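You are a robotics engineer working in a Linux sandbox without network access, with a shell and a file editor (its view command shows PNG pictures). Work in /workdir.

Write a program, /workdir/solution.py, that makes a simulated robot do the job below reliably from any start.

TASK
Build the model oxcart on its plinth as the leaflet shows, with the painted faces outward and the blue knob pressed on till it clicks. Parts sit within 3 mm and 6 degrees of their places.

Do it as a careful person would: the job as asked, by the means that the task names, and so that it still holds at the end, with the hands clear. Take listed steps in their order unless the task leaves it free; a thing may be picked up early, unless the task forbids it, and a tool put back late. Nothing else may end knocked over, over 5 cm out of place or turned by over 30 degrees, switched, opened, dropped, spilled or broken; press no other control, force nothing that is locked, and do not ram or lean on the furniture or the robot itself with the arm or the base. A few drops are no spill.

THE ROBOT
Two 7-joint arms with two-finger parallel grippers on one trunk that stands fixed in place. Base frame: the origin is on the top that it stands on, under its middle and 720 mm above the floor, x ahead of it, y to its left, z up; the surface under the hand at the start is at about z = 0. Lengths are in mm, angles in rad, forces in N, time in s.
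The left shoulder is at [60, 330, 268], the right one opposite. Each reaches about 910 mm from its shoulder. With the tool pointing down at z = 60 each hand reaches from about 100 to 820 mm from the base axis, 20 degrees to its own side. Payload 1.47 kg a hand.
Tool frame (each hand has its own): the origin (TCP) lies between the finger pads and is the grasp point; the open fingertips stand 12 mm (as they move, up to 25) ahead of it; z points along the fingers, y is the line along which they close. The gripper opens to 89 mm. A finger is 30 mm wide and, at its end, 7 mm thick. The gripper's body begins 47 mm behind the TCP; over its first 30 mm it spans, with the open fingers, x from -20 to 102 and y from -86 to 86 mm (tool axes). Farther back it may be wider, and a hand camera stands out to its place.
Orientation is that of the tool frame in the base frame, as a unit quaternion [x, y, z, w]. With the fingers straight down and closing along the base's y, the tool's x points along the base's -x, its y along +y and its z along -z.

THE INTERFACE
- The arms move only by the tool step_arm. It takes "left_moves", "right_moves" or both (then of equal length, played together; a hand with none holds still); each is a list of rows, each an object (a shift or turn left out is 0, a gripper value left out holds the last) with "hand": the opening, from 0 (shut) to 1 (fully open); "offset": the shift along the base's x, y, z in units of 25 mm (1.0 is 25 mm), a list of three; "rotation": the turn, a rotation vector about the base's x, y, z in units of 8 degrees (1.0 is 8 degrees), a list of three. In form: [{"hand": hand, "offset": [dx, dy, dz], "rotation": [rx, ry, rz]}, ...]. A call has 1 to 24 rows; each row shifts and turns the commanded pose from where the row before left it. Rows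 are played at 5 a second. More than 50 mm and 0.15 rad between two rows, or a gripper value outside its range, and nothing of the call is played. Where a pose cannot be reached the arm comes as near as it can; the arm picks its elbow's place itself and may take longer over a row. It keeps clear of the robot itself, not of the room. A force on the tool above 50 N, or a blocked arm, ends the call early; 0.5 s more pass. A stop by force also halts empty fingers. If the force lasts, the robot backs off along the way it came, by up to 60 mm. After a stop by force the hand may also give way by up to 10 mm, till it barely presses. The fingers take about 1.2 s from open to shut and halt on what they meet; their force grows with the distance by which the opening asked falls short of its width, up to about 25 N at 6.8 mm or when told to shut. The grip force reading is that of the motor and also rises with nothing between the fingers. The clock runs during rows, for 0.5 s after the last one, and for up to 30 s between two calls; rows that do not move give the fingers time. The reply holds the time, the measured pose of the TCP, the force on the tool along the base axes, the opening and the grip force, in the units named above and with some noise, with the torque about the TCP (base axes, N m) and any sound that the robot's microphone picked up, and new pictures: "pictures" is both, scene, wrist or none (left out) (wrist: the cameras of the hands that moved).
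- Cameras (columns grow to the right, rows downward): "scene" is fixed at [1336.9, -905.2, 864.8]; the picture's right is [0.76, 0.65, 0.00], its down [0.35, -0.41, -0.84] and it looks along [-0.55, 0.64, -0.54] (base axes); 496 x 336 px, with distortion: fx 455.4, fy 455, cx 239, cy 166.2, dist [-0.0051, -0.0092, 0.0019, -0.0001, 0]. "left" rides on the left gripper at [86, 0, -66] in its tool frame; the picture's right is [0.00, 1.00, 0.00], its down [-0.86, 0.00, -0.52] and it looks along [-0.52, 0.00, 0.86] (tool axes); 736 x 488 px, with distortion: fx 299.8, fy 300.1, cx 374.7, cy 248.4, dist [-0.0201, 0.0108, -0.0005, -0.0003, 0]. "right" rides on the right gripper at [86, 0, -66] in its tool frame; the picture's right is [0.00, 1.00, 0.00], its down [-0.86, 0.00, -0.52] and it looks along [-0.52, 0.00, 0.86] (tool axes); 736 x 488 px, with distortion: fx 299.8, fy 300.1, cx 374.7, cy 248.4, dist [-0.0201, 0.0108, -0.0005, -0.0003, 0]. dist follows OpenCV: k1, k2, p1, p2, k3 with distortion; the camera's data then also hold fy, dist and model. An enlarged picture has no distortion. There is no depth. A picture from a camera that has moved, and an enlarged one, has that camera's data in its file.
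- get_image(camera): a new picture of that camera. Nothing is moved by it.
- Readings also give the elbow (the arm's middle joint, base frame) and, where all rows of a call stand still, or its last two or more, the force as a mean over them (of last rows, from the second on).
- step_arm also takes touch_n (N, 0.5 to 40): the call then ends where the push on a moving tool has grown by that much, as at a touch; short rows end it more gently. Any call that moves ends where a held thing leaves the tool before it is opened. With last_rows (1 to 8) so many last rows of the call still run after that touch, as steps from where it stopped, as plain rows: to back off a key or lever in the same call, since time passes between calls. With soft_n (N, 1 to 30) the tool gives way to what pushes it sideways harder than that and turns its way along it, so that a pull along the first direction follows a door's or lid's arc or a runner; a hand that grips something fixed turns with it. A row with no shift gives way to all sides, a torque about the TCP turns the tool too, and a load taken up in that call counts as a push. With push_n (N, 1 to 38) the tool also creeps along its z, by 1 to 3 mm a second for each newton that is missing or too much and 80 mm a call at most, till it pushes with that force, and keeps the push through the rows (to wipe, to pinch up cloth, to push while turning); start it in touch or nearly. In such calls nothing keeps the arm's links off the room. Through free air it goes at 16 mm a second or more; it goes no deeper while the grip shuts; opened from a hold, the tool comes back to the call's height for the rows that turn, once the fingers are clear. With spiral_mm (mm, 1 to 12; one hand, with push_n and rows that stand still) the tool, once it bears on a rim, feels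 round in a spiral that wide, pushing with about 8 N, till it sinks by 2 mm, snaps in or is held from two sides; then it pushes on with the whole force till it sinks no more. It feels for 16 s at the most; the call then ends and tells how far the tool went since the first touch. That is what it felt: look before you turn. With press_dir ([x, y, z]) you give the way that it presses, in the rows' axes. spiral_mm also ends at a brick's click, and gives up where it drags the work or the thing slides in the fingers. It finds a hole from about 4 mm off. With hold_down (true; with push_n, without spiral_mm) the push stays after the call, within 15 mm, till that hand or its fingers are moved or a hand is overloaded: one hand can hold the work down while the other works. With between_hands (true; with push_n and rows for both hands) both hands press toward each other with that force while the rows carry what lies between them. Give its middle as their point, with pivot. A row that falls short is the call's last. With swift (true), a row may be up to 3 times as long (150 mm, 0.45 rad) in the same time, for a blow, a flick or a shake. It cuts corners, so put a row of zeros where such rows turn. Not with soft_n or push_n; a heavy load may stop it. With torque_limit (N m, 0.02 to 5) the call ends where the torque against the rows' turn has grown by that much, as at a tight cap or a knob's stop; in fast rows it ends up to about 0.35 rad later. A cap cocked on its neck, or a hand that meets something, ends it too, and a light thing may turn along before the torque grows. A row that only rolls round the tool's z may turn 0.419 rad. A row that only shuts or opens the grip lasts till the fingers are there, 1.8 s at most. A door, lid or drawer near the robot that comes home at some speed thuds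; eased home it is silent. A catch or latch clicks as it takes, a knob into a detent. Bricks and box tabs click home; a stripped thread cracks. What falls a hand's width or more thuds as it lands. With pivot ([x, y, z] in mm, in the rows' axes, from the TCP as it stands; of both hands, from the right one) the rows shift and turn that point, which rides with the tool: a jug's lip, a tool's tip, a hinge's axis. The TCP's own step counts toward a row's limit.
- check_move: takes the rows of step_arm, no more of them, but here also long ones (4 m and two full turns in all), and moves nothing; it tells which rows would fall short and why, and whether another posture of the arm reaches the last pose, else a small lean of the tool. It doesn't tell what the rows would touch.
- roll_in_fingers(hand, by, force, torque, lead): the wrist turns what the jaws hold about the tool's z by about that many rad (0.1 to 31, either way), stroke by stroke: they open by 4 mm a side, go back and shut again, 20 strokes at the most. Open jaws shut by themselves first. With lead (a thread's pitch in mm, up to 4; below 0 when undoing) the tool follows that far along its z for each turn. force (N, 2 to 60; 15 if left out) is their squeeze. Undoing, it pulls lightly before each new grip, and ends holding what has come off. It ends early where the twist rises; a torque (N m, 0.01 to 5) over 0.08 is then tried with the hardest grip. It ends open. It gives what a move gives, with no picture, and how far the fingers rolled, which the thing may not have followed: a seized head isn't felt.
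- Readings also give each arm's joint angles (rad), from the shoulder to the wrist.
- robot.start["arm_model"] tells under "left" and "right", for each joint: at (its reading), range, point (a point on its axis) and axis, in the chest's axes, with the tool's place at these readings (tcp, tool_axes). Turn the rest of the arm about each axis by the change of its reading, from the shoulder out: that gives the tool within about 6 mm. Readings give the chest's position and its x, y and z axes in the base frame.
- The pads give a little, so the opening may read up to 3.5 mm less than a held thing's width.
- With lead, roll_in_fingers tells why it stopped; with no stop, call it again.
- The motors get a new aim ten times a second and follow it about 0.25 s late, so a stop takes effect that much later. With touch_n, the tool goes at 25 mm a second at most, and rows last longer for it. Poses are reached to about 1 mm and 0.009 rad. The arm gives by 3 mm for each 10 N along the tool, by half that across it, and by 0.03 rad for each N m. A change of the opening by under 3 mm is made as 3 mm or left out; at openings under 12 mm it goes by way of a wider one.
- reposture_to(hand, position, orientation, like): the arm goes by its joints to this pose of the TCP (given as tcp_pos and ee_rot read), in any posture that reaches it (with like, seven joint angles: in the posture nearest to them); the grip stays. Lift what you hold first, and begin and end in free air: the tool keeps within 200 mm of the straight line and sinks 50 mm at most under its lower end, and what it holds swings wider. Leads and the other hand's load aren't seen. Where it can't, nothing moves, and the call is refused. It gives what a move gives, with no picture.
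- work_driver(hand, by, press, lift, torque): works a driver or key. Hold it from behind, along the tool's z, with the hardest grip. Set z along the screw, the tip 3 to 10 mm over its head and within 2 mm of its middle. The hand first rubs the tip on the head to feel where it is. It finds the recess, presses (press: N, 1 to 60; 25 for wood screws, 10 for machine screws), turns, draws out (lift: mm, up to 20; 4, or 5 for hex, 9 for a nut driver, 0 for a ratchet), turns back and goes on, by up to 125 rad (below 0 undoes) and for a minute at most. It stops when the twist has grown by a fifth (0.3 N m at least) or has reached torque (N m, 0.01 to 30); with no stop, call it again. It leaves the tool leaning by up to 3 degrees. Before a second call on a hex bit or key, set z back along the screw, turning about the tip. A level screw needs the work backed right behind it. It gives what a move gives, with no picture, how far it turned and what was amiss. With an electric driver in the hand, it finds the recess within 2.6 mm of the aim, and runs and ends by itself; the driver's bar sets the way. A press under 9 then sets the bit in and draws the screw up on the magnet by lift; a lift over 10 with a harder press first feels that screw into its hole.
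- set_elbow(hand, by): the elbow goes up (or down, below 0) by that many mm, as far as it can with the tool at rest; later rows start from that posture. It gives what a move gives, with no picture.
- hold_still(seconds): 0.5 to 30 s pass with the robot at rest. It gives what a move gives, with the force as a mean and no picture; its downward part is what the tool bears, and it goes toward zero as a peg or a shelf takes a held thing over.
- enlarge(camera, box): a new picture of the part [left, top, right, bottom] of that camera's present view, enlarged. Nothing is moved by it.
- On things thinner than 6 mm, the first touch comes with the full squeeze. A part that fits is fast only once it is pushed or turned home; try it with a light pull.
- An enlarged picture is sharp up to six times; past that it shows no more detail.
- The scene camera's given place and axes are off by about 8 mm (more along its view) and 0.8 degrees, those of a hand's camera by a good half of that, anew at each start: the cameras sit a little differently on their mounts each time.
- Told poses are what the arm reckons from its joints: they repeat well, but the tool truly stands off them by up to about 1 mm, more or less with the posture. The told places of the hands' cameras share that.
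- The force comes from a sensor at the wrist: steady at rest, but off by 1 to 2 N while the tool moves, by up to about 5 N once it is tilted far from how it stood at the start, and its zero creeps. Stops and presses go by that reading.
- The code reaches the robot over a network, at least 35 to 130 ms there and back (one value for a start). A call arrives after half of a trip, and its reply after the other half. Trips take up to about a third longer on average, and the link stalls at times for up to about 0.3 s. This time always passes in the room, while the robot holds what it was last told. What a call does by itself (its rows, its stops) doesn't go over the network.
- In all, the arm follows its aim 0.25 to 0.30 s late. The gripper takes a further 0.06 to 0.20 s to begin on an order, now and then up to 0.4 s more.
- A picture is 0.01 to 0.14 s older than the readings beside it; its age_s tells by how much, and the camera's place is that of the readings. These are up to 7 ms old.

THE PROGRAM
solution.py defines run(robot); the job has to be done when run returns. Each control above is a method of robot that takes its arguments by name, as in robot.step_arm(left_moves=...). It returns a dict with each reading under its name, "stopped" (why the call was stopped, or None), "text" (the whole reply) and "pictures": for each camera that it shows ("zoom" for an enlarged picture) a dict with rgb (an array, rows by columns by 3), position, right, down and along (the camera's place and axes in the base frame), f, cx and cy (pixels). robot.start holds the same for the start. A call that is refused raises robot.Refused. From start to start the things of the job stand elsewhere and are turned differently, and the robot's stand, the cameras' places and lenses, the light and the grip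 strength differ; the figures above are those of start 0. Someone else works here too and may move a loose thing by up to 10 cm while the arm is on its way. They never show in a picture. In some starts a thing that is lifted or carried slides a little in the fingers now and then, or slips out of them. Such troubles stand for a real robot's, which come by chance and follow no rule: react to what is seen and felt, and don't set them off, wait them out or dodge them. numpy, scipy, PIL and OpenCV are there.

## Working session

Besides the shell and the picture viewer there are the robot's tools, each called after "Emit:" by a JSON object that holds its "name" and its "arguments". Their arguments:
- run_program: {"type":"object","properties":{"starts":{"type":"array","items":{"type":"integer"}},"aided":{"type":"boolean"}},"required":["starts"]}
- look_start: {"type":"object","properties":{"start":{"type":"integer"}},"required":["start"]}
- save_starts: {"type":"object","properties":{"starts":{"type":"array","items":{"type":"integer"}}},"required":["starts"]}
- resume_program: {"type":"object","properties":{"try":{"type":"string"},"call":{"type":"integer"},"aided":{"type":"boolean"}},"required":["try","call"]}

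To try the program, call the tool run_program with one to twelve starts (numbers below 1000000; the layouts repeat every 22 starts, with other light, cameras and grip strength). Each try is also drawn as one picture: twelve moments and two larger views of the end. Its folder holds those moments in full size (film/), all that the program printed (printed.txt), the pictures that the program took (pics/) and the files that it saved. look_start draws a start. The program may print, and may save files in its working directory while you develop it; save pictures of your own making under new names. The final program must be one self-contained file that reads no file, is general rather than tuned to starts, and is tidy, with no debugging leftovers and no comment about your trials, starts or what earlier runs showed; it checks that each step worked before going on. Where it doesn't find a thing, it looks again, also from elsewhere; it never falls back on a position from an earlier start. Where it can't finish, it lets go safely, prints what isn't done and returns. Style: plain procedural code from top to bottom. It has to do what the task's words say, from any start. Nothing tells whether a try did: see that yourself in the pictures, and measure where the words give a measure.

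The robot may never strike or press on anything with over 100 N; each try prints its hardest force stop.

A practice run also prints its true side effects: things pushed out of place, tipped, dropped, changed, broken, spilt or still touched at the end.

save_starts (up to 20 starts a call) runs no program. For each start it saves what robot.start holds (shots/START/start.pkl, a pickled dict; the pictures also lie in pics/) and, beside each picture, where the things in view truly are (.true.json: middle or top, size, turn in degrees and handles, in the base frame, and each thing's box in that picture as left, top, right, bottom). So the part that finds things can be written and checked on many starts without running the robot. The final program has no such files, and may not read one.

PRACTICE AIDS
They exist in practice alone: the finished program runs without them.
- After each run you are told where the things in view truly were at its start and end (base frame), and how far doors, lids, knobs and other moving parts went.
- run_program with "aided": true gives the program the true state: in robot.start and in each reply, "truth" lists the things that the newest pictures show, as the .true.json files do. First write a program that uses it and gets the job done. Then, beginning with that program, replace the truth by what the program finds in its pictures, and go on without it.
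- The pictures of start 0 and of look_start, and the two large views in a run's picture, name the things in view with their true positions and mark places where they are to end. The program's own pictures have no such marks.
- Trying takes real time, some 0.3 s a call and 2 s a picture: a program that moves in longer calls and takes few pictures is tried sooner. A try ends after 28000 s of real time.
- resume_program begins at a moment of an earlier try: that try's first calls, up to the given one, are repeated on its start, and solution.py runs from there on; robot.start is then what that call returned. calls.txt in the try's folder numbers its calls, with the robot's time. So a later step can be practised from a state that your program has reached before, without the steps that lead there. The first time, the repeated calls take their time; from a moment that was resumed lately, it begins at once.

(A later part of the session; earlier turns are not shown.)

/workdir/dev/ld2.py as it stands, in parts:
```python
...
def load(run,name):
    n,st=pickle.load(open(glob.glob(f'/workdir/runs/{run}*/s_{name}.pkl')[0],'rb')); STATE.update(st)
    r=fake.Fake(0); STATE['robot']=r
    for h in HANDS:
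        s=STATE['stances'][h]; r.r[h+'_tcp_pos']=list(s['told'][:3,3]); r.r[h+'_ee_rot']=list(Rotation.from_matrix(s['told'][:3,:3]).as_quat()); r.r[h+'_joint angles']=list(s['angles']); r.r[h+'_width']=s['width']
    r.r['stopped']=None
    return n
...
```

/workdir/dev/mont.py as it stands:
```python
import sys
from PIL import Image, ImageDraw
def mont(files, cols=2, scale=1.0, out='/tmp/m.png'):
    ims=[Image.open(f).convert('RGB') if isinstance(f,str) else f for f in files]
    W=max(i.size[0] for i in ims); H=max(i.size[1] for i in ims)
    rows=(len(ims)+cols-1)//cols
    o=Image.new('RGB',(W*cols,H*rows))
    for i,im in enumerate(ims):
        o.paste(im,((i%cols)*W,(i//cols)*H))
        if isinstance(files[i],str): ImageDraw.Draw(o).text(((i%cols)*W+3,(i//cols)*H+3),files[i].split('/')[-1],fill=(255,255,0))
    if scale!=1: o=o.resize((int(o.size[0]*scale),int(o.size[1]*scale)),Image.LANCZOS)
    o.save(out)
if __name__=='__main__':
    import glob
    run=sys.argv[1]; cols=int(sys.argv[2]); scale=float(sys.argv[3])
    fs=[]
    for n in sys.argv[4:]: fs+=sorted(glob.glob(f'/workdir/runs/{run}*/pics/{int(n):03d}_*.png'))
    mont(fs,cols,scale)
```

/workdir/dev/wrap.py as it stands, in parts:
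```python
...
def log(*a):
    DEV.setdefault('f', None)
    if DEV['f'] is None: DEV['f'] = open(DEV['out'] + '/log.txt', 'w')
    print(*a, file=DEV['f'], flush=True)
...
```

```bash
cd /workdir; cat src/j_floor.py src/k_knob.py src/z_run.py
```

```text
# ---------------------------------------------------------------- the floor, which is too wide for one hand

FINGERTIP = DOWN @ shift(0, 0, -tip_ahead(0))


def floor_hands(pose, spare):
    """Both hands with shut fingers at the two ends of the floor, the left one at the end that lies ahead and to the left."""
    pose = max(equal_poses("floor", pose), key=lambda equal: equal[0, 0] + equal[1, 0])
    at_end = shift(83 + spare, 0, 5.3) @ turn(Y, 3) @ turn(Z, -90) @ FINGERTIP
    return dict(left=pose @ at_end, right=pose @ HALF_TURN @ at_end)


def make_room(pose, margin):
    """Sets aside what would be in the way of the floor at this pose, or of the hands at its ends."""
    hands = [(hand_shape(0), at) for spare in (0, 4) for at in floor_hands(pose, spare).values()]
    clear_away([(shape_of("floor"), pose)] + hands, margin=margin)


def see_floor(floor, views):
    """Fits the loose floor to these views."""
    seat(floor, None, pose_of(floor), slack((20, 20, 1), (1, 1, 20)))
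    refit(views, [floor])
    if not make_sure_of(floor, views, slack((10, 3, 0.5), (0.5, 0.5, 3)), pose_of(floor)):
        lose(floor, "is not where it was")


def drag_floor(floor):
    """Draws the floor away from its tray's rim with a fingertip, to make room for a hand behind it."""
    hand, tray = "left", pose_of(next(thing for thing in STATE["things"] if thing["kind"] == "body_tray"))
    for attempt in range(5):
        in_tray = (inverse(tray) @ pose_of(floor))[:3, 3]
        if in_tray[0] > 21.5 or np.linalg.norm(in_tray - (0, 0, 16)) > 40:
            return
        way = shift(*(25.5 - in_tray[0]) * tray[:3, 0])
        make_room(way @ pose_of(floor), 3)
        press = tray @ shift(31 + max(in_tray[0], 0) * 0.8, in_tray[1], 26) @ turn(Z, -90) @ FINGERTIP
        park(other(hand))
        set_width(hand, 0)
        travel(hand, shift(0, 0, 45) @ press)
        see_floor(floor, [look(hand)])
        go(hand, shift(0, 0, 4) @ press, 12)
        move({hand: shift(0, 0, -4) @ press}, 1, touch_n=3)
        move({hand: shift(0, 0, -3 - attempt) @ aim_of(hand)})
        move({hand: way @ aim_of(hand)}, 3)
        go(hand, shift(0, 0, 48) @ aim_of(hand), 15)
        set_pose(floor, shift(*-2 * tray[:3, 0]) @ way @ pose_of(floor))
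        see_floor(floor, [look(hand)])
    raise Trouble("the floor does not come away from the tray's rim")


def floor_forces(zero):
    """How hard the hands squeeze the floor, and how hard something under it pushes back."""
    call("hold_still", seconds=0.5)
    left, right = (STATE["stances"][hand]["force"] - zero[hand] for hand in HANDS)
    return (left - right) @ unit((tool("left") - tool("right"))[:3, 3]) / 2, (left + right)[2]


def squeeze_floor(floor):
    """Takes the floor between the backs of both hands' fingers. Returns the hands' force readings without it."""
    make_room(pose_of(floor), 1)
    park("left")
    for hand in ("right", "left"):
        set_width(hand, 0)
        travel(hand, shift(0, 0, 40) @ floor_hands(pose_of(floor), 2)[hand])
    see_floor(floor, [look(hand) for hand in HANDS])
    pose, goals = pose_of(floor), floor_hands(pose_of(floor), 2)
    move({hand: shift(0, 0, 16) @ goals[hand] for hand in HANDS}, 10, touch_n=12)
    move(goals, 2, touch_n=5)
    if max((tool(hand) - goals[hand])[2, 3] for hand in HANDS) > 2.5:
        move({hand: shift(0, 0, 40) @ goals[hand] for hand in HANDS}, 10)
        lose(floor, "leaves the fingers no room")
    call("hold_still", seconds=0.5)
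    zero, along = {hand: STATE["stances"][hand]["force"] for hand in HANDS}, unit((goals["left"] - goals["right"])[:3, 3])
    for _ in range(8):
        missing = 13 - floor_forces(zero)[0]
        if missing < 2:
            break
        move({hand: shift(*-side * min(missing / 3.5, 2.5) * along) @ aim_of(hand) for hand, side in zip(HANDS, SIGNS)}, 1)
    pose = shift(*((tool("left") + tool("right"))[:3, 3] / 2 - pose[:3, 3]) @ along * along) @ pose
    seat(floor, "left", inverse(tool("left")) @ pose, slack((2, 1, 2), (1, 2, 1)))
    return zero


def carry_floor(floor, goal, pace, zero):
    """Moves the floor to a pose between both hands. Returns how hard something pushes it up there."""
    start, aims = pose_of(floor), {hand: aim_of(hand) for hand in HANDS}
    pieces = int(apart(start, goal)[1] / 10) + 1
    for piece in range(1, pieces + 1):
        if move({hand: between(start, goal, piece / pieces) @ inverse(start) @ aims[hand] for hand in HANDS}, pace):
            break
    squeeze, support = floor_forces(zero)
    if squeeze < 4:
        raise Trouble("the floor slipped from between the hands")
    return support


def lower_floor(floor, chassis, place, zero):
    """Lowers the floor onto the chassis' pegs. Returns whether they entered its holes."""
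    for attempt in range(6):
        nudge = shift(*STATE["dice"].normal(0, 0.25 * attempt, 2))
        for height in (16, 13, 13):
            views = [look(hand) for hand in HANDS]
            refit(views, list(STATE["built"].values()) + [floor])
            make_sure_of(floor, views, slack((1, 5, 3), (6, 1, 2)), pose_of(floor))
            carry_floor(floor, pose_of(chassis) @ place @ shift(0, 0, height) @ nudge, 8, zero)
        if all(carry_floor(floor, pose_of(chassis) @ place @ shift(0, 0, height) @ nudge, 2, zero) < 6 for height in (7, 4)):
            carry_floor(floor, pose_of(chassis) @ place @ shift(0, 0, 0.5), 2, zero)
            return True
        carry_floor(floor, pose_of(chassis) @ place @ shift(0, 0, 16), 4, zero)
    return False


def lay_floor(name, chassis, place):
    """Sets the floor on the chassis, or back where it lay if it will not go on."""
    floor, laid = loose_parts("floor")[0], False
    drag_floor(floor)
    zero = squeeze_floor(floor)
    start = pose_of(floor)
    place = min(equal_poses("floor", place), key=lambda equal: apart(start, pose_of(chassis) @ equal)[1])
    way = [start, shift(0, 0, 20) @ start, shift(0, 0, 150 - start[2, 3]) @ start, pose_of(chassis) @ place @ shift(0, 0, 67)]
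    try:
        for pose, pace in zip(way[1:], (5, 15, 15)):
            carry_floor(floor, pose, pace, zero)
        laid = lower_floor(floor, chassis, place, zero)
        for pose in [] if laid else way[::-1]:
            carry_floor(floor, pose, 8, zero)
    finally:
        pose, along = pose_of(floor), unit((tool("left") - tool("right"))[:3, 3])
        seat(floor, None, pose, FREE)["lost"] = not laid
        move({hand: shift(*side * 6 * along) @ tool(hand) for hand, side in zip(HANDS, SIGNS)}, 2)
        move({hand: shift(0, 0, 70) @ aim_of(hand) for hand in HANDS}, 15)
    if not laid:
        raise Trouble("the floor does not go onto its pegs")
    set_pose(seat(floor, chassis, place, slack(3, 4)), pose)
    set_width("left", 60)
    confirm(name, floor, watch_cart("left", floor, None))


# ---------------------------------------------------------------- pressing the knob home

def plan_press(knob_top, bar_top):
    """Which hand presses the knob, and the poses of both: the other one leans on the tie bar next to it."""
    shut, options = hand_shape(0), []
    cloud = surroundings("left", (), False)["cloud"]
    for hand, lean, toward, heading, own in itertools.product(HANDS, (15, 25), range(0, 360, 45), range(0, 360, 90), range(0, 360, 90)):
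        holding = bar_top @ turn(Z, toward) @ turn(Y, lean) @ turn(Z, heading) @ FINGERTIP
        options.append((lean + STATE["dice"].normal(0, 3), hand, {hand: knob_top @ turn(Z, own) @ FINGERTIP, other(hand): holding}))
    for _, hand, poses in sorted(options, key=lambda option: option[0]):
        beside = np.concatenate([carry(shift(0, 0, rise) @ poses[hand], shut["cloud"]) for rise in (-60, 0, 60)])
        if (gap_to(beside, shut, poses[other(hand)], 20) == 20 and gap_to(cloud, shut, shift(0, 0, 9) @ poses[other(hand)], 2) == 2
                and all(both_can_stand({each: shift(0, 0, rise) @ poses[each] for each in HANDS}) for rise in (0, 45))):
            return hand, poses
    raise Trouble("the hands cannot both get at the cart")


def clicked():
    return "snap" in STATE["heard"] or "click" in STATE["heard"]


def press_knob():
    """Presses on the knob, harder and harder till it clicks, while the other hand keeps the cart from tipping."""
    chassis, knob = pose_of(STATE["built"]["chassis"]), STATE["built"]["knob"]
    rise = (inverse(chassis) @ pose_of(knob))[2, 3]
    hand, poses = plan_press(chassis @ shift(176.1, 0, rise + 20.6), chassis @ shift(62, 0, 89.8))
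    order = sorted(HANDS, key=lambda each: poses[each][0, 3])
    park_both()
    for each in order:
        set_width(each, 0)
        travel(each, shift(0, 0, 45) @ poses[each])
    for each, press in ((other(hand), 4), (hand, 0)):
        go(each, shift(0, 0, 12) @ poses[each], 12)
        move({each: shift(0, 0, -10) @ poses[each]}, 1.5, touch_n=3)
        move({each: shift(0, 0, -press) @ aim_of(each)}, 1)
    for _ in range(22):
        move({hand: shift(0, 0, -1.8) @ aim_of(hand)})
        call("hold_still", seconds=0.5)
        if clicked() or STATE["stances"][hand]["force"][2] > 38 or tool(hand)[2, 3] < poses[hand][2, 3] - 14:
            break
    for each in (hand, other(hand)):
        move({each: shift(0, 0, 45) @ poses[each]}, 8)
    park_both()
    if not clicked():
        raise Trouble("the knob does not click")


# ---------------------------------------------------------------- the job

def begin(robot):
    chest = shift(*robot.start["chest position"])
    chest[:3, :3] = np.transpose(robot.start["chest axes"])
    STATE.update(robot=robot, arms=robot.start["arm_model"], chest=chest, things=[], built={}, tried=[], heard="", stances={}, gains={},
                 dice=np.random.default_rng(0), mounts={hand: dict(step=np.zeros(6), slack=MOUNT_SLACK) for hand in HANDS},
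                 errors={hand: dict(step=np.zeros(6), slack=STANCE_SLACK) for hand in HANDS})
    note_readings(robot.start)
    STATE["tables"] = seat(dict(kind="tables"), None, shift(705, -35, 0), slack((20, 40, 0.01), (0.01, 0.01, 1)))
    STATE["things"].append(STATE["tables"])
    STATE.update(lenses={}, aims={hand: STATE["stances"][hand]["told"] for hand in HANDS})


def withdraw(hand):
    """Draws a hand that stands close to something back or up, whichever is freer."""
    around, start = surroundings(hand), tool(hand)
    if load_gap(hand, start, around, 25) < 25:
        ways = [shift(0, 0, 60) @ start, start @ shift(0, 0, -60)]
        go(hand, max(ways, key=lambda way: sum(load_gap(hand, between(start, way, share), around, 25) for share in (0.2, 0.5, 1))), 12)


def recover():
    """Sets things right after a trouble, so that the work can go on."""
    call("hold_still", seconds=1.5)
    for hand in HANDS:
        check_hold(hand)
    for hand in HANDS:
        withdraw(hand)
    for hand in HANDS:
        if held_by(hand) and not any(name.endswith(held_by(hand)[0]["kind"]) for name, _, _ in steps_left()[:1]):
            put_down(hand)
    for thing in STATE["things"]:
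        if thing.get("lost"):
            find_again(thing)
            STATE["shaken"] = np.linalg.norm(centre_of(thing) - centre_of(STATE["built"]["plinth"])) < 200


def steps_left():
    return [step for step in STEPS if step[0] not in STATE["built"]]


def build(name, parent, place):
    (lay_floor if name == "floor" else fit_part)(name, STATE["built"][parent], place)


def build_cart():
    """Works through the leaflet. After a trouble it sets things right and goes on, as long as it makes headway."""
    troubles, fewest = [], len(STEPS)
    while len(troubles) < 12:
        try:
            if troubles:
                recover()
            if STATE.pop("shaken", False):
                inspect()
            while steps_left():
                build(*steps_left()[0])
                if len(steps_left()) < fewest:
                    troubles, fewest = [], len(steps_left())
            if not clicked():
                press_knob()
            return inspect()
        except Trouble as trouble:
            troubles.append(trouble)
    raise troubles[-1]


def stand_clear():
    """Sets down what the hands still hold and takes them away from the work."""
    for action, hand in itertools.product((check_hold, withdraw, put_down, park, park), HANDS):
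        try:
            if action is not put_down or held_by(hand):
                action(hand)
        except Trouble:
            continue


def run(robot):
    begin(robot)
    try:
        survey()
        build_cart()
        print("The oxcart is built and the knob has clicked.")
    except Trouble as trouble:
        print(f"Stopped: {trouble}. Not done:", ", ".join([name for name, _, _ in steps_left()] + ["the knob's click"] * (not clicked())) or "the last check")
    stand_clear()
```

View /workdir/start0/pics/000_scene.png

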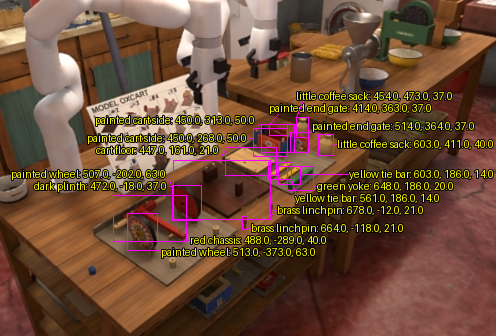

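```bash
cd /workdir; cat dev/lg; cat dev/build.py; cat dev/wrap.py; cat dev/ld.py dev/ld2.py dev/vw.py dev/ed.py dev/om.py; ls runs/022_start2 | head -30
```

```text
#!/bin/bash
# lg RUN from to [width]: log lines between two calls, without holds
awk -v a=$2 -v b=$3 '/^   [0-9]+ /{n=$1} n>=a&&n<=b' /workdir/runs/$1*/log.txt | grep -v -E '^   [0-9]+ hold' | sed -E 's/ +/ /g; s/touch_n=/t/; s/\. /./g' | cut -c1-${4:-170}
"""build.py [dev [until=NAME] [resume=RUN:step] [extra=FILE]] | final"""
import glob,sys,zlib,base64,pickle
src=''.join(open(f).read() for f in sorted(glob.glob('/workdir/src/[a-z]_*.py')))
open('/workdir/dev/sol.py','w').write(src)
dev=src+open('/workdir/dev/wrap.py').read()
open('/workdir/dev/soldev.py','w').write(dev)
if len(sys.argv)>1:
    o=dict(a.split('=') for a in sys.argv[2:])
    if 'until' in o: dev+=f"DEV['until']={o['until'].replace('_',' ')!r}\n"
    if 'resume' in o:
        r,s=o['resume'].split(':'); b=open(glob.glob(f'/workdir/runs/{r}*/s_{s}.pkl')[0],'rb').read()
        dev+=f"DEV['resume']={base64.b64encode(zlib.compress(b))!r}\n"; print('resume at call',pickle.loads(b)[0])
    if 'extra' in o: dev+=open(o['extra']).read()
    open('/workdir/solution.py','w').write(dev if sys.argv[1]=='dev' else src)


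# ================================================================ dev wrapper
import pickle, time, zlib, base64, traceback, os
np.set_printoptions(precision=2, suppress=True, linewidth=200)
DEV = dict(n=0, replies=[], t0=time.process_time(), draw=True, out='.', truth={})
def log(*a):
    DEV.setdefault('f', None)
    if DEV['f'] is None: DEV['f'] = open(DEV['out'] + '/log.txt', 'w')
    print(*a, file=DEV['f'], flush=True)
def deg(s): return np.array(s) * [1, 1, 1, 57.3, 57.3, 57.3]
def brief(P): return np.r_[P[:3, 3], np.degrees(np.arctan2(P[1, 0], P[0, 0])), np.degrees(np.arccos(np.clip(abs(P[2, 2]), 0, 1)))].round(1)
def short(s): return 'TOUCH' if 'changed by as much' in s else s[:150]
_call = call
def call(control, **kw):
    r = _call(control, **kw); DEV['n'] += 1
    DEV['replies'].append((control, {k: ({c: {a: b for a, b in p.items() if a != 'rgb'} for c, p in v.items()} if k == 'pictures' and v else v) for k, v in r.items()}))
    for t in r.get('truth') or []: DEV['truth'][t['name'], DEV['n']] = t
    if control in ('step_arm', 'reposture_to', 'hold_still'):
        hs = [h for h in HANDS if h + '_moves' in kw or kw.get('hand') == h] or DEV.get('last', HANDS); DEV['last'] = hs
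        s = ' '.join(f"{h[0]}{brief(tool(h))} w{STATE['stances'][h]['width']:.1f} F{STATE['stances'][h]['force'].round(1)}" for h in hs)
        rows = kw.get(hs[0] + '_moves', [])
        log(f"   {DEV['n']} {control[:4]}{len(rows) or ''}", *[f'{k}={v}' for k, v in kw.items() if k.endswith(('_n', '_mm'))], s, short(r['stopped'] or ''), *[l for l in r['text'].split('\n') if any(w in l.lower() for w in ('sound', 'heard', 'click', 'thud', 'microph'))])
    return r
_make_view = make_view
def make_view(*a):
    v = _make_view(*a); v['n'] = DEV['n']; return v
def overlay(v, things, tag=''):
    if not DEV['draw']: return
    im = np.clip(v['rgb'] * 1.15, 0, 255).astype(np.uint8)
    for t in things:
        line = seen_outline(t, v)
        if line is None: continue
        for p in project(v, inverse(camera_pose(v)) @ pose_of(t, v['stances']), line['points']):
            cv2.circle(im, tuple((p * 16).round().astype(int)), 10, (0, 255, 0) if isinstance(t['parent'], str) else (0, 255, 255), -1, cv2.LINE_AA, 4)
    cv2.putText(im, f"{v['n']} {tag}", (3, 15), 0, 0.55, (255, 255, 0)); cv2.imwrite(f"{DEV['out']}/o{v['n']:04d}.jpg", im[..., ::-1], [1, 88])
_refit = refit
def refit(views, things, *a):
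    before = [pose_of(t) for t in things]
    _refit(views, things, *a)
    for v in views: overlay(v, things, DEV.get('step', ''))
    log('  fit', [v['n'] for v in views], *[f"{t['kind']}{deg(untwist(inverse(b) @ pose_of(t))).round(1)}{np.array(agreement(t, views))}" for t, b in zip(things, before) if t is things[-1] or t is things[0] or t is DEV.get('target')])
_search = search
def search(kind, views, *a):
    f = _search(kind, views, *a); log(' search', kind, len(views), *[f'{s:.2f}{brief(pose_of(t)).round()}' for s, t in f[:3]], 'cpu %.0f' % (time.process_time() - DEV['t0']))
    return f
_take = take
def take(plan):
    DEV['target'] = plan['thing']
    log(' take', plan['thing']['kind'], 'HANDOVER' * ('meeting' in plan), plan['hand'], brief(pose_of(plan['thing'])), 'tool', brief(pose_of(plan['thing']) @ plan['tool']), 'cost %.2f' % plan['cost'], 'open', plan['opening'], 'cpu %.0f' % (time.process_time() - DEV['t0']))
    return _take(plan)
_confirm = confirm
def confirm(name, thing, views):
    before = deg(thing['step'])
    try: return _confirm(name, thing, views)
    finally: log(' confirm', name, before, deg(thing['step']), np.array(agreement(thing, views)))
_inspect = inspect
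def inspect():
    snapshot('inspect%d' % DEV['n']); n = DEV['n']; global refit
    def spy(views, things, *a):
        keep(views, things, *a)
        for k, t in STATE['built'].items(): log(' inspect', k, deg(t['step']).round(1), np.array(agreement(t, views)))
    keep, refit = refit, spy
    try: return _inspect()
    finally: refit = keep
_pk = press_knob
def press_knob():
    log('== press', DEV['n']); snapshot('press'); return _pk()
_put_down = put_down
def put_down(hand):
    log(' put_down', held_by(hand)[0]['kind']); DEV.setdefault('troubles', []).append(f"{DEV['n']}:put {held_by(hand)[0]['kind']}"); return _put_down(hand)
_push_home = push_home
def push_home(hand, kind, aim, way):
    log('  before', deg(untwist(inverse(aim(0)) @ tool(hand))).round(1))
    left = _push_home(hand, kind, aim, way)
    log('  after', deg(untwist(inverse(aim(0)) @ tool(hand))).round(1), 'left %.1f' % left); return left
def _init(self, *a):
    Exception.__init__(self, *a); log(' TROUBLE', DEV['n'], str(a[0])[:150])
    if 'no clear way' in a[0] and 'go_and_see' in ''.join(traceback.format_stack()): return
    if 'nowhere' in a[0]: DEV['nowhere'] = DEV.get('nowhere', 0) + 1
    if DEV.get('nowhere', 0) > 1: raise SystemExit
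    len(DEV.get('troubles', [])) < 12 and snapshot('t%d' % DEV['n']); DEV.setdefault('troubles', []).append(f"{DEV['n']}:{str(a[0])[4:40]}")
Trouble.__init__ = _init
def snapshot(name):
    pickle.dump((DEV['n'], {k: v for k, v in STATE.items() if k != 'robot'}), open(f"{DEV['out']}/s_{name.replace(' ', '_')}.pkl", 'wb'))
_build = build
def build(name, *a):
    if name == DEV.get('until') or len(DEV.get('troubles', [])) > 16: raise SystemExit
    if DEV.get('step') != name: snapshot(name)
    DEV['step'] = name; log('==', name, 'call', DEV['n'], 'cpu %.0f' % (time.process_time() - DEV['t0']))
    return _build(name, *a)
_begin = begin
def begin(robot):
    if 'resume' in DEV: STATE['robot'] = robot
    else: _begin(robot)
_survey = survey
def survey():
    if 'resume' in DEV:
        DEV['n'], state = pickle.loads(zlib.decompress(base64.b64decode(DEV['resume']))); STATE.update(state); return
    _survey()
    log(' table', brief(pose_of(STATE['tables'])), ' mounts', *[deg(STATE['mounts'][h]['step']) for h in HANDS])
_run = run
def run(robot):
    try: _run(robot)
    except SystemExit: pass
    except Exception: log(traceback.format_exc()); print(traceback.format_exc()[-600:])
    finally:
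        snapshot('end')
        pickle.dump((DEV['n'] - len(DEV['replies']), {k: v for k, v in robot.start.items() if k != 'pictures'}, DEV['replies'], DEV.get('resume')), open(DEV['out'] + '/replies.pkl', 'wb'))
        print('built', len(STATE['built']) - 1, 'calls', DEV['n'], 'cpu %.0f' % (time.process_time() - DEV['t0']), *DEV.get('troubles', [])[:5], sep=' ')
import pickle,glob,numpy as np,sol
from sol import *
np.set_printoptions(precision=2,suppress=True,linewidth=200)
def load(run,name):
    n,st=pickle.load(open(glob.glob(f'/workdir/runs/{run}*/s_{name}.pkl')[0],'rb')); STATE.update(st); return n
def brief(P): return np.r_[P[:3, 3], np.degrees(np.arctan2(P[1, 0], P[0, 0])), np.degrees(np.arccos(np.clip(abs(P[2, 2]), 0, 1)))].round(1)
def put(hand,pose,width=None):
    s=STATE['stances'][hand]; STATE['stances'][hand]=dict(s,told=pose,angles=angles_for(hand,pose),width=s['width'] if width is None else width); STATE['aims'][hand]=pose
import pickle,glob,numpy as np,fake
import soldev as S
from soldev import *
S.DEV['out']='/tmp'; S.DEV['draw']=False
def load(run,name):
    n,st=pickle.load(open(glob.glob(f'/workdir/runs/{run}*/s_{name}.pkl')[0],'rb')); STATE.update(st)
    r=fake.Fake(0); STATE['robot']=r
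    for h in HANDS:
        s=STATE['stances'][h]; r.r[h+'_tcp_pos']=list(s['told'][:3,3]); r.r[h+'_ee_rot']=list(Rotation.from_matrix(s['told'][:3,:3]).as_quat()); r.r[h+'_joint angles']=list(s['angles']); r.r[h+'_width']=s['width']
    r.r['stopped']=None
    return n
def kind(k): return [t for t in STATE['things'] if t['kind']==k]
"""views of an earlier run, offline"""
from ld import *
import json
from PIL import Image
_R={}
def replies(run):
    if run not in _R:
        d=glob.glob(f'/workdir/runs/{run}*')[0]; n0,st,reps,_=pickle.load(open(d+'/replies.pkl','rb')); _R[run]=d,n0,reps
    return _R[run]
def picture_calls(run,a=0,b=10**9):
    d,n0,reps=replies(run); return [n0+i+1 for i,(c,r) in enumerate(reps) if c in('get_image','enlarge') and a<=n0+i+1<=b]
def view(run,n):
    d,n0,reps=replies(run); i=n-n0-1
    STATE['errors']={h:dict(step=np.zeros(6),slack=STANCE_SLACK) for h in HANDS}
    for c,r in reps[max(0,i-3):i+1]: note_readings(r)
    (cam,p),=reps[i][1]['pictures'].items()
    pc=picture_calls(run); f=sorted(glob.glob(f'{d}/pics/*.png'),key=lambda f:int(f.split('/')[-1].split('_')[0]))[pc.index(n)-len(pc)]
    hand=cam if cam in HANDS else min(HANDS,key=lambda h:np.linalg.norm(carry(tool(h),CAMERA_AT)-p['position']))
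    v=make_view(hand,dict(p,rgb=np.array(Image.open(f).convert('RGB'))),STATE['stances']); v['n']=n; return v
def draw(v,things,gain=1.2):
    im=np.clip(v['rgb']*gain,0,255).astype(np.uint8)
    for t in things:
        line=seen_outline(t,v)
        if line is None: continue
        for p in project(v,inverse(camera_pose(v))@pose_of(t,v['stances']),line['points']): cv2.circle(im,tuple((p*16).round().astype(int)),10,(0,255,255),-1,cv2.LINE_AA,4)
    cv2.putText(im,str(v['n']),(3,15),0,0.55,(255,255,0)); return Image.fromarray(im)
def upgrade(y=-35):
    if 'tables' not in STATE:
        STATE['tables']=seat(dict(kind='tables'),None,shift(705,y,0),slack((20,40,0.01),(0.01,0.01,1))); STATE['things'].insert(0,STATE['tables'])
    STATE.setdefault('tried',[]); STATE.setdefault('heard','')
def sub(p,*pairs):
    p='/workdir/'+p; s=open(p).read()
    for a,b in zip(pairs[::2],pairs[1::2]):
        assert s.count(a)==1,(p,a,s.count(a)); s=s.replace(a,b)
    open(p,'w').write(s)
def redo(p,name,text):
    """replace the top-level function name by text"""
    import re
    p='/workdir/'+p; s=open(p).read()
    m=re.search(r'^def '+name+r'\(.*?(?=^\S|\Z)',s[:],re.S|re.M) if False else None
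    a=s.index('\ndef '+name+'(')+1; m=re.search(r'\n\n\n(?=\S)',s[a:]); b=a+m.start()+1 if m else len(s)
    open(p,'w').write(s[:a]+text.strip('\n')+'\n'+s[b:] if text else s[:a]+s[b+2:])
import sys,glob
from mont import mont
fs=[f for n in sys.argv[4:] for f in glob.glob(f'/workdir/runs/{sys.argv[1]}*/o{int(n):04d}.jpg')] if sys.argv[1]!='t' else [f'/tmp/rp/o{int(n):04d}.jpg' for n in sys.argv[4:]]
from PIL import Image
mont([Image.open(f) for f in fs],int(sys.argv[2]),float(sys.argv[3]))
calls.txt
film
film.png
log.txt
o0056.jpg
o0069.jpg
o0071.jpg
o0074.jpg
o0076.jpg
o0086.jpg
o0088.jpg
o0093.jpg
o0106.jpg
o0108.jpg
o0111.jpg
o0113.jpg
o0125.jpg
o0127.jpg
o0134.jpg
o0150.jpg
o0152.jpg
o0156.jpg
o0158.jpg
o0170.jpg
o0172.jpg
o0186.jpg
o0188.jpg
o0194.jpg
o0196.jpg
o0202.jpg
```

```bash
cd /workdir; cat > dev/lg <<'E'
#!/bin/bash
# lg RUN from to [width]: log lines between two calls, without holds
awk -v a=$2 -v b=$3 '/^   [0-9]+ /{n=$1} n>=a&&n<=b' /workdir/runs/$1/log.txt | grep -v -E '^   [0-9]+ hold' | sed -E 's/([0-9])\.([] ])/\1\2/g; s/ +/ /g; s/\[ /[/g; s/ \]/]/g; s/touch_n=/t/' | cut -c1-${4:-170}
E
cat > dev/ev <<'E'
#!/bin/bash
# ev RUN [maxlines]: events
grep -E '^==|TROUBLE|confirm|put_down| take ' /workdir/runs/$1/log.txt | sed -E 's/([0-9])\.([] ])/\1\2/g; s/ +/ /g; s/\[ /[/g; s/ \]/]/g' | cut -c1-150 | head -${2:-40}
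E
chmod +x dev/ev; for s in 2 3 14; do echo "#### $s"; dev/ev 022_start$s 16; done
```

```text
#### 2
== chassis call 50 cpu 92
 take chassis right [389.7 -346.3 26.6 -3.3 0.2] tool [431.6 -348.7 41.5 -3.3 0.2] cost 0.00 open 34 cpu 93
 confirm chassis [0.63 -0.35 -0.49 0.09 0.23 -0.11] [0.63 -0.35 -0.49 0.09 0.23 -0.11] [0.97 0.82 815]
== left wheel call 88 cpu 95
 take wheel right [495.8 -437.3 63.2 176.5 0.6] tool [495.6 -437.9 120.1 -3.5 0.6] cost 0.11 open 29.4 cpu 96
 TROUBLE 127 the left wheel does not sit in its place
 confirm left wheel [-0.48 2.32 -0.85 -0.58 0.24 -0.64] [0 0 0 0 0 0] [0.89 0.65 415]
== left wheel call 128 cpu 98
 take wheel left [431.5 -2.6 71.2 -0.6 0.6] tool [431.9 -2.1 128.1 -0.6 0.6] cost 0.13 open 29.4 cpu 98
 put_down wheel
 TROUBLE 141 there is no free spot for the wheel
== left wheel call 143 cpu 100
 put_down wheel
 TROUBLE 208 there is no free spot for the wheel
== left wheel call 210 cpu 104
 TROUBLE 218 the plinth is not where it was
#### 3
== chassis call 50 cpu 93
 take chassis right [375.7 -331.8 25.7 0.7 0.2] tool [417.8 -331.3 40.6 0.7 0.2] cost 0.00 open 34 cpu 93
 confirm chassis [0.21 -0.48 -0.75 -0.08 0.26 -0.14] [0.21 -0.48 -0.75 -0.08 0.26 -0.14] [0.99 0.87 777]
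== left wheel call 90 cpu 96
 take wheel right [488 -414.5 62.8 -179 0.1] tool [488.1 -414.6 119.7 1 0.1] cost 0.00 open 29.4 cpu 97
 confirm left wheel [0.3 -0.23 -0.68 0.02 -0.01 -0.05] [0.3 -0.23 -0.68 0.02 -0.01 -0.05] [0.93 0.84 533]
== right wheel call 127 cpu 99
 take wheel right [485.4 -244.2 63.1 1.3 0.1] tool [485.6 -244.1 120 1.3 0.1] cost 0.13 open 29.4 cpu 99
 TROUBLE 127 there is no clear way for the left hand
== right wheel call 130 cpu 99
 take wheel right [485.4 -244.2 63.1 1.3 0.1] tool [485.6 -244.1 120 1.3 0.1] cost 0.13 open 29.4 cpu 100
 TROUBLE 167 the right wheel does not sit in its place
 confirm right wheel [-0.66 -1.9 -1.27 0.06 -0.1 0.45] [0 0 0 0 0 0] [0.91 0.68 431]
== right wheel call 168 cpu 102
 take wheel left [564.1 2.1 70.7 -0.7 0.2] tool [563.9 2 127.6 179.3 0.2] cost 0.24 open 29.4 cpu 102
 put_down wheel
#### 14
== chassis call 50 cpu 92
 take chassis right [404.4 -338 26.1 1 0.1] tool [446.4 -337.3 41 1 0.1] cost 0.00 open 34 cpu 93
 confirm chassis [0.28 0.41 -0.39 0.22 0.03 -0] [0.28 0.41 -0.39 0.22 0.03 -0] [0.97 0.81 771]
== left wheel call 88 cpu 95
 take wheel right [516.9 -421.1 62.7 -178.7 0] tool [516.8 -421.1 119.6 1.3 0] cost 0.15 open 29.4 cpu 96
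 TROUBLE 127 the plinth is not where it was
== left wheel call 154 cpu 103
 put_down wheel
 TROUBLE 221 the wheel does not go into its place
== left wheel call 233 cpu 111
 take wheel right [513.6 -250.5 62.8 1.6 0.2] tool [513.7 -250.6 119.7 1.6 0.2] cost 0.07 open 29.4 cpu 111
 TROUBLE 274 the left wheel does not sit in its place
 confirm left wheel [0.99 2.94 -1.39 -0.07 0.09 -0.53] [0 0 0 0 0 0] [0.9 0.64 468]
== left wheel call 275 cpu 113
 take wheel right [431.5 -21.1 70.4 -1.7 0.1] tool [416.7 -20.7 125.4 178.3 15.1] cost 0.27 open 29.4 cpu 114
 put_down wheel
```

```bash
cd /workdir; dev/lg 022_start2 104 128 200; echo; dev/lg 022_start3 143 168 200; echo; dev/lg 022_start14 104 130 200
```

```text
 104 repo l[565.7 110.2 267.4 30 35.1] w88.9 F[-0.1 0.2 0.3] 
 fit [106, 108] plinth[0.4 -0 -0 -0.1 0.1 -0.1][0.93 0.69 200] wheel[-1.4 0 1 -0.3 0 0.4][0.8 0.57 374]
 109 step3 t12 r[433.2 45.9 126.6 179.1 0.4] w10.6 F[0.3 0.3 -0.9] 
 fit [111, 113] plinth[-0.1 -0.1 0 0 0 -0.1][0.91 0.65 176] wheel[-0.1 -0.1 -0 -0 -0 -0][0.83 0.56 373]
 114 step1 t12 r[433.8 45.1 126.2 179.1 0.5] w10.6 F[-0.1 0.1 -1.1] 
 before [0.8 49.3 1.8 -0.1 -0.1 0.2]
 115 step24 t4 r[433 30.9 127.1 179.3 0.5] w10.6 F[0.4 0.1 0.3] TOUCH
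 117 step24 t4 r[433.5 -4.1 127.3 179.3 0.5] w10.6 F[0 0.6 -0.3] 
 after [0.4 0.2 0.4 -0.1 0.2 -0.1] left 0.3
 119 step1 r[433.5 -4 127.2 179.3 0.5] w29.6 F[-0.1 0.3 -0.4] 
 121 step6 t12 r[433.2 -4.3 182 179.3 0.5] w29.6 F[0.3 0.3 0.1] 
 122 step1 r[433.2 -4.3 181.8 179.3 0.5] w59.7 F[0.3 0.3 0.1] 
 fit [125, 127] plinth[-0.2 -0.8 -0 0.1 0.1 0.4][0.94 0.63 258] wheel[-0.3 1 -0.5 -0.7 0 -0.4][0.89 0.65 415]
 TROUBLE 127 the left wheel does not sit in its place
 confirm left wheel [-0.48 2.32 -0.85 -0.58 0.24 -0.64] [0 0 0 0 0 0] [0.89 0.65 415]
== left wheel call 128 cpu 98
 take wheel left [431.5 -2.6 71.2 -0.6 0.6] tool [431.9 -2.1 128.1 -0.6 0.6] cost 0.13 open 29.4 cpu 98

 143 step7 r[563.7 50.6 211.3 -0.3 0.3] w10.9 F[-0.1 0.6 -0.2] 
 144 step6 t12 r[563.9 51 145.5 -0.3 0.2] w10.9 F[0 1.1 -0.1] 
 145 repo l[410 39 267.9 179.8 35] w88.8 F[0.7 -0.1 -0.3] 
 fit [147, 149] plinth[-0.6 0.1 -0 -0.1 0.1 0][0.93 0.7 190] wheel[0 -0.1 1.2 -0.1 0 0.2][0.85 0.62 446]
 150 step3 t12 r[564.6 50.7 126.6 -0.7 0.1] w10.9 F[0.1 0.9 -0.3] 
 fit [152, 154] plinth[0.1 -0.3 -0 -0 -0 -0.1][0.92 0.66 173] wheel[0.1 0.1 0.2 0 -0 -0.2][0.87 0.63 439]
 155 step1 t12 r[563.6 49.9 126.3 -0.7 0.1] w10.9 F[0.1 0.4 -0.4] 
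 before [0.3 -49.2 1 -0 -0.2 0.1]
 156 step24 t4 r[564 13.7 126.6 -0.8 0.3] w10.9 F[0.3 0.7 0.2] 
 157 step8 t4 r[564.3 1.7 126.5 -0.8 0.3] w10.9 F[0.3 1.1 0.2] 
 after [1.5 -1 0.8 -0 -0.1 0.1] left 1.0
 159 step1 r[564.3 1.7 126.4 -0.7 0.2] w29.7 F[0.2 0.7 0.1] 
 161 step6 t12 r[563.9 1.4 181.5 -0.7 0.1] w29.7 F[0.1 0.7 0.2] 
 162 step1 r[564 1.4 181.6 -0.8 0.2] w60.5 F[0.2 0.8 0.2] 
 fit [165, 167] plinth[-0 0.6 -0 0 0 -0.1][0.95 0.68 226] wheel[0 0.2 -0.4 0 -0.1 -0.1][0.91 0.68 431]
 TROUBLE 167 the right wheel does not sit in its place
 confirm right wheel [-0.66 -1.9 -1.27 0.06 -0.1 0.45] [0 0 0 0 0 0] [0.91 0.68 431]
== right wheel call 168 cpu 102
 take wheel left [564.1 2.1 70.7 -0.7 0.2] tool [563.9 2 127.6 179.3 0.2] cost 0.24 open 29.4 cpu 102

 104 repo l[547 107.6 368.1 30 15] w88.8 F[0.1 -0.1 0.6] 
 fit [106, 108] plinth[0.3 -0.8 -0 -0.2 -0 -0.2][0.9 0.68 227] wheel[-0.4 0.4 -0.4 0.1 -0 0.4][0.55 0.51 357]
 109 step2 t12 r[442.5 57.8 139.3 174.4 3.3] w10.8 F[-0.2 -0.2 -0.6] 
 fit [111, 113] plinth[0.3 0.3 0 0 -0 0][0.89 0.67 202] wheel[0.3 0.2 0.8 -0.2 0 -0][0.86 0.61 369]
 114 step1 t12 r[442.3 56.1 139.1 174.2 3.2] w10.8 F[-0.4 -0.3 -0.7] 
 before [0.1 47.6 -0.6 0.2 -0.1 0]
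 115 step24 t4 r[441.5 50.5 139.5 174.2 3.2] w10.8 F[-0.2 -0.1 -0.7] TOUCH
 117 step24 t4 r[440.7 39.5 139.5 174.5 3.1] w11.5 F[-0.3 1.5 -0.2] TOUCH
 119 step21 t4 r[439.5 17.3 139.7 174.5 3.2] w12.0 F[0.1 1.2 0.6] TOUCH
 121 step6 t4 r[438.5 11.1 139.8 174.7 3.4] w12.0 F[-0.3 3.9 1.3] 
 after [-0.5 2.3 -1.6 -0.6 -0 -0.4] left 2.3
 123 step7 t12 r[443.2 57.1 138.1 174.4 3.2] w11.3 F[-0.3 -0.4 -0.8] 
 fit [125, 127] plinth[0.7 1.8 0 0.1 0.2 2.7][0.39 0.58 197] wheel[-0.1 0.8 2.3 0.5 -0 -0.6][0.84 0.57 366]
 TROUBLE 127 the plinth is not where it was
 129 step6 t12 r[444.3 57.8 198.1 174.4 3.2] w11.3 F[-0.1 -0.2 -0.9] 
 130 step24 r[384.8 -223.7 232 130.4 5.7] w11.3 F[-0.1 0.1 -0.7] 
```

```bash
cd /workdir; cat runs/022_start2/printed.txt | head -20; ls runs/022_start2 | grep -v -E '^o[0-9]|^s_'; cd dev; python om.py 022_start2 2 1 111 113 125 127
```

```text
Stopped: the left hand was stopped in row 2 (left hand): the force on the tool changed by as much as was asked; the commanded pose now lies on the row's line, as far along as the tool got. Not done: left wheel, right wheel, left pin, right pin, floor, left side, right side, front gate, rear gate, front sack, rear sack, front bar, rear bar, yoke, knob, the knob's click
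built 1 calls 322 cpu 126 127:left wheel does not sit in its place 141:put wheel 141:e is no free spot for the wheel 208:put wheel 208:e is no free spot for the wheel
calls.txt
film
film.png
log.txt
pics
printed.txt
replies.pkl
solution.py
```

View /tmp/m.png

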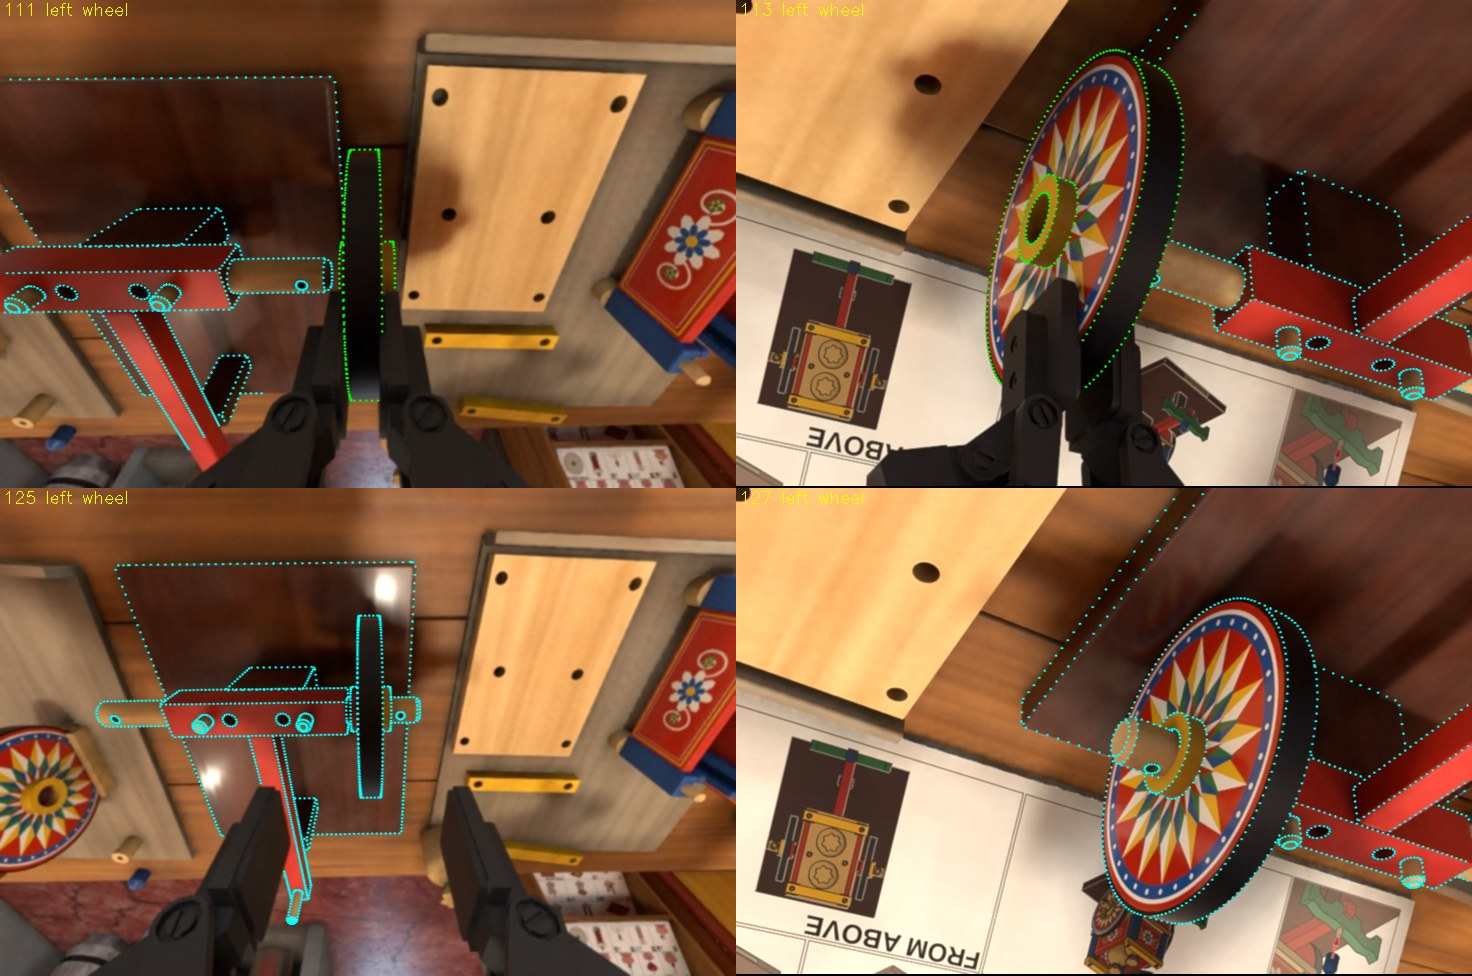

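```bash
cd /workdir; stat -c '%y %n' runs/021_start1/solution.py runs/021_start1/log.txt runs/022_start*/log.txt runs/022_start13/solution.py solution.py | cut -c12-19,36-; for s in 5 7 19; do echo "#### $s"; dev/ev 022_start$s 100 | grep -A14 'left pin call' | head -22; done
```

```text
03:51:43 runs/021_start1/solution.py
04:30:40 runs/021_start1/log.txt
05:23:52 runs/022_start10/log.txt
05:43:54 runs/022_start13/log.txt
05:42:16 runs/022_start14/log.txt
05:32:00 runs/022_start19/log.txt
05:30:22 runs/022_start2/log.txt
05:55:44 runs/022_start3/log.txt
05:39:21 runs/022_start5/log.txt
05:22:57 runs/022_start6/log.txt
05:42:21 runs/022_start7/log.txt
05:25:38 runs/022_start9/log.txt
05:03:36 runs/022_start13/solution.py
05:01:18 solution.py
#### 5
== left pin call 304 cpu 120
 take pin right [438.4 -332.1 8 -0.3 0.4] tool [431.9 -335.7 58.9 -150.3 0.4] cost 4.13 open 30.8 cpu 140
 TROUBLE 322 there is no clear way for the left hand
 TROUBLE 327 the pin or the cart has shifted
== left pin call 329 cpu 142
 put_down pin
 TROUBLE 339 no grip was found in which the pin can be set in
== left pin call 340 cpu 150
 take pin right [437.2 -357.8 8.3 -0.1 0.4] tool [437 -357.5 51.3 -150.1 0.4] cost 0.00 open 30.8 cpu 202
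 put_down pin
 TROUBLE 358 no grip was found in which the pin can be set in
== left pin call 359 cpu 209
 take pin right [438.7 -357.8 6.5 44.9 0.4] tool [438.5 -357.6 49.5 -120.1 0.4] cost 0.00 open 30.8 cpu 261
 put_down pin
 TROUBLE 377 no grip was found in which the pin can be set in
== left pin call 378 cpu 268
 take pin right [438.1 -358.4 6.6 90 0.3] tool [437.9 -358.4 49.5 -90 0.3] cost 0.00 open 30.8 cpu 322
 put_down pin
 TROUBLE 396 no grip was found in which the pin can be set in
== left pin call 397 cpu 328
 take pin right [437.9 -358.6 6.1 135.1 0.5] tool [437.8 -359 49 -44.9 0.5] cost 0.00 open 30.8 cpu 379
 put_down pin
#### 7
== left pin call 173 cpu 104
 take pin left [693.9 -24.5 0.4 160.8 0.6] tool [691.2 -12.7 48.8 -79.4 15.3] cost 2.31 open 30.8 cpu 124
 confirm left pin [0.84 -0.31 0.23 0.66 -3.34 0] [0.84 -0.31 0.23 0.66 -3.34 0] [0.89 0.69 81]
== right pin call 216 cpu 127
 TROUBLE 216 the pin cannot be gripped as it seems to lie
== right pin call 249 cpu 177
 TROUBLE 249 the pin cannot be gripped as it seems to lie
== right pin call 284 cpu 234
 TROUBLE 284 the pin cannot be gripped as it seems to lie
== right pin call 319 cpu 284
 TROUBLE 319 the pin cannot be gripped as it seems to lie
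== right pin call 354 cpu 330
 take pin right [490.4 -169.5 7.1 172.3 88.8] tool [494.5 -138.3 26.5 -97.7 1.2] cost 3.74 open 30.8 cpu 347
 put_down pin
 TROUBLE 374 no grip was found in which the pin can be set in
#### 19
== left pin call 173 cpu 103
 take pin left [674.9 32.1 0.3 171.5 0.3] tool [679.5 43.1 48.8 -113.6 15] cost 2.30 open 30.8 cpu 135
 confirm left pin [0.83 -0.49 0.13 0.01 -3.13 -0.07] [0.83 -0.49 0.13 0.01 -3.13 -0.07] [0.92 0.63 73]
== right pin call 215 cpu 138
 take pin right [617.9 -117.3 137.4 120.3 9.9] tool [621 -120.6 187.1 166.2 6.2] cost 1.94 open 30.8 cpu 152
 TROUBLE 221 the pin is not where it was
== right pin call 254 cpu 158
 TROUBLE 254 the pin cannot be gripped as it seems to lie
== right pin call 285 cpu 204
 TROUBLE 285 the pin cannot be gripped as it seems to lie
== right pin call 316 cpu 250
 TROUBLE 316 the pin cannot be gripped as it seems to lie
== right pin call 347 cpu 295
 take pin right [596 -129 1.6 -9.1 67.4] tool [596.4 -150 31.9 -87.3 22.6] cost 3.30 open 30.8 cpu 314
 put_down pin
```

```bash
cd /workdir; ls shots; cat dev/truth.py; python - <<'E'
import json,glob
f=sorted(glob.glob('shots/7/pics/*scene*.true.json'))
print(f); d=json.load(open(f[0])); print(str(d)[:900])
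E
```

```text
0
1
10
11
12
13
14
15
16
17
18
19
2
3
4
5
6
7
8
9
import json,glob,pickle,numpy as np
def truth(i):
    T={}
    for f in glob.glob(f'/workdir/shots/{i}/pics/*.true.json'):
        for t in json.load(open(f))['things']:
            T[(t['name'],tuple(t['centre']))]=t
    return [T[k] for k in sorted(T)]
if __name__=='__main__':
  for i in range(20):
    s=pickle.load(open(f'/workdir/shots/{i}/start.pkl','rb'))
    print('==',i,s['left_tcp_pos'],s['right_tcp_pos'],s['chest position'],[round(s['pictures'][c]['f']) for c in ('scene','left','right')], s['pictures']['scene']['position'])
    line=''
    for t in truth(i):
        c=t['centre']
        line+=f"{t['name'].split()[-1]}({c[0]:.0f},{c[1]:.0f},{c[2]:.0f},y{t['yaw']:.0f}"+(f",T{t['tilt']}" if t['tilt'] not in (0,) and 'wheel' not in t['name'] else '')+") "
    print(line)
['shots/7/pics/000_scene.true.json']
{'time_s': 0.0, 'things': [{'name': 'dark plinth', 'centre': [476.0, -12.0, 37.0], 'size': [200.0, 260.0, 73.0], 'yaw': 84.0, 'tilt': 0, 'foot_top_z': [0.0, 73.0], 'box': [139, 150, 250, 236]}, {'name': 'red chassis', 'centre': [490.0, -303.0, 40.0], 'size': [198.0, 199.0, 47.0], 'yaw': 85.0, 'tilt': 0, 'foot_top_z': [16.0, 63.0], 'box': [48, 206, 129, 278]}, {'name': 'painted wheel', 'centre': [504.0, -390.0, 63.0], 'size': [111.0, 111.0, 24.0], 'yaw': 175.0, 'tilt': 90, 'foot_top_z': [6.0, 121.0], 'box': [57, 242, 87, 288]}, {'name': 'brass linchpin', 'centre': [493.0, -150.0, 9.0], 'size': [13.0, 13.0, 41.0], 'yaw': 169.0, 'tilt': 98, 'foot_top_z': [-2.0, 19.0], 'box': [151, 214, 166, 222]}, {'name': 'painted wheel', 'centre': [519.0, -220.0, 63.0], 'size': [111.0, 111.0, 24.0], 'yaw': -5.0, 'tilt': 90, 'foot_top_z': [6.0, 121.0], 'box': [124, 205, 154, 247]}, {'name': 'brass linchpin
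```

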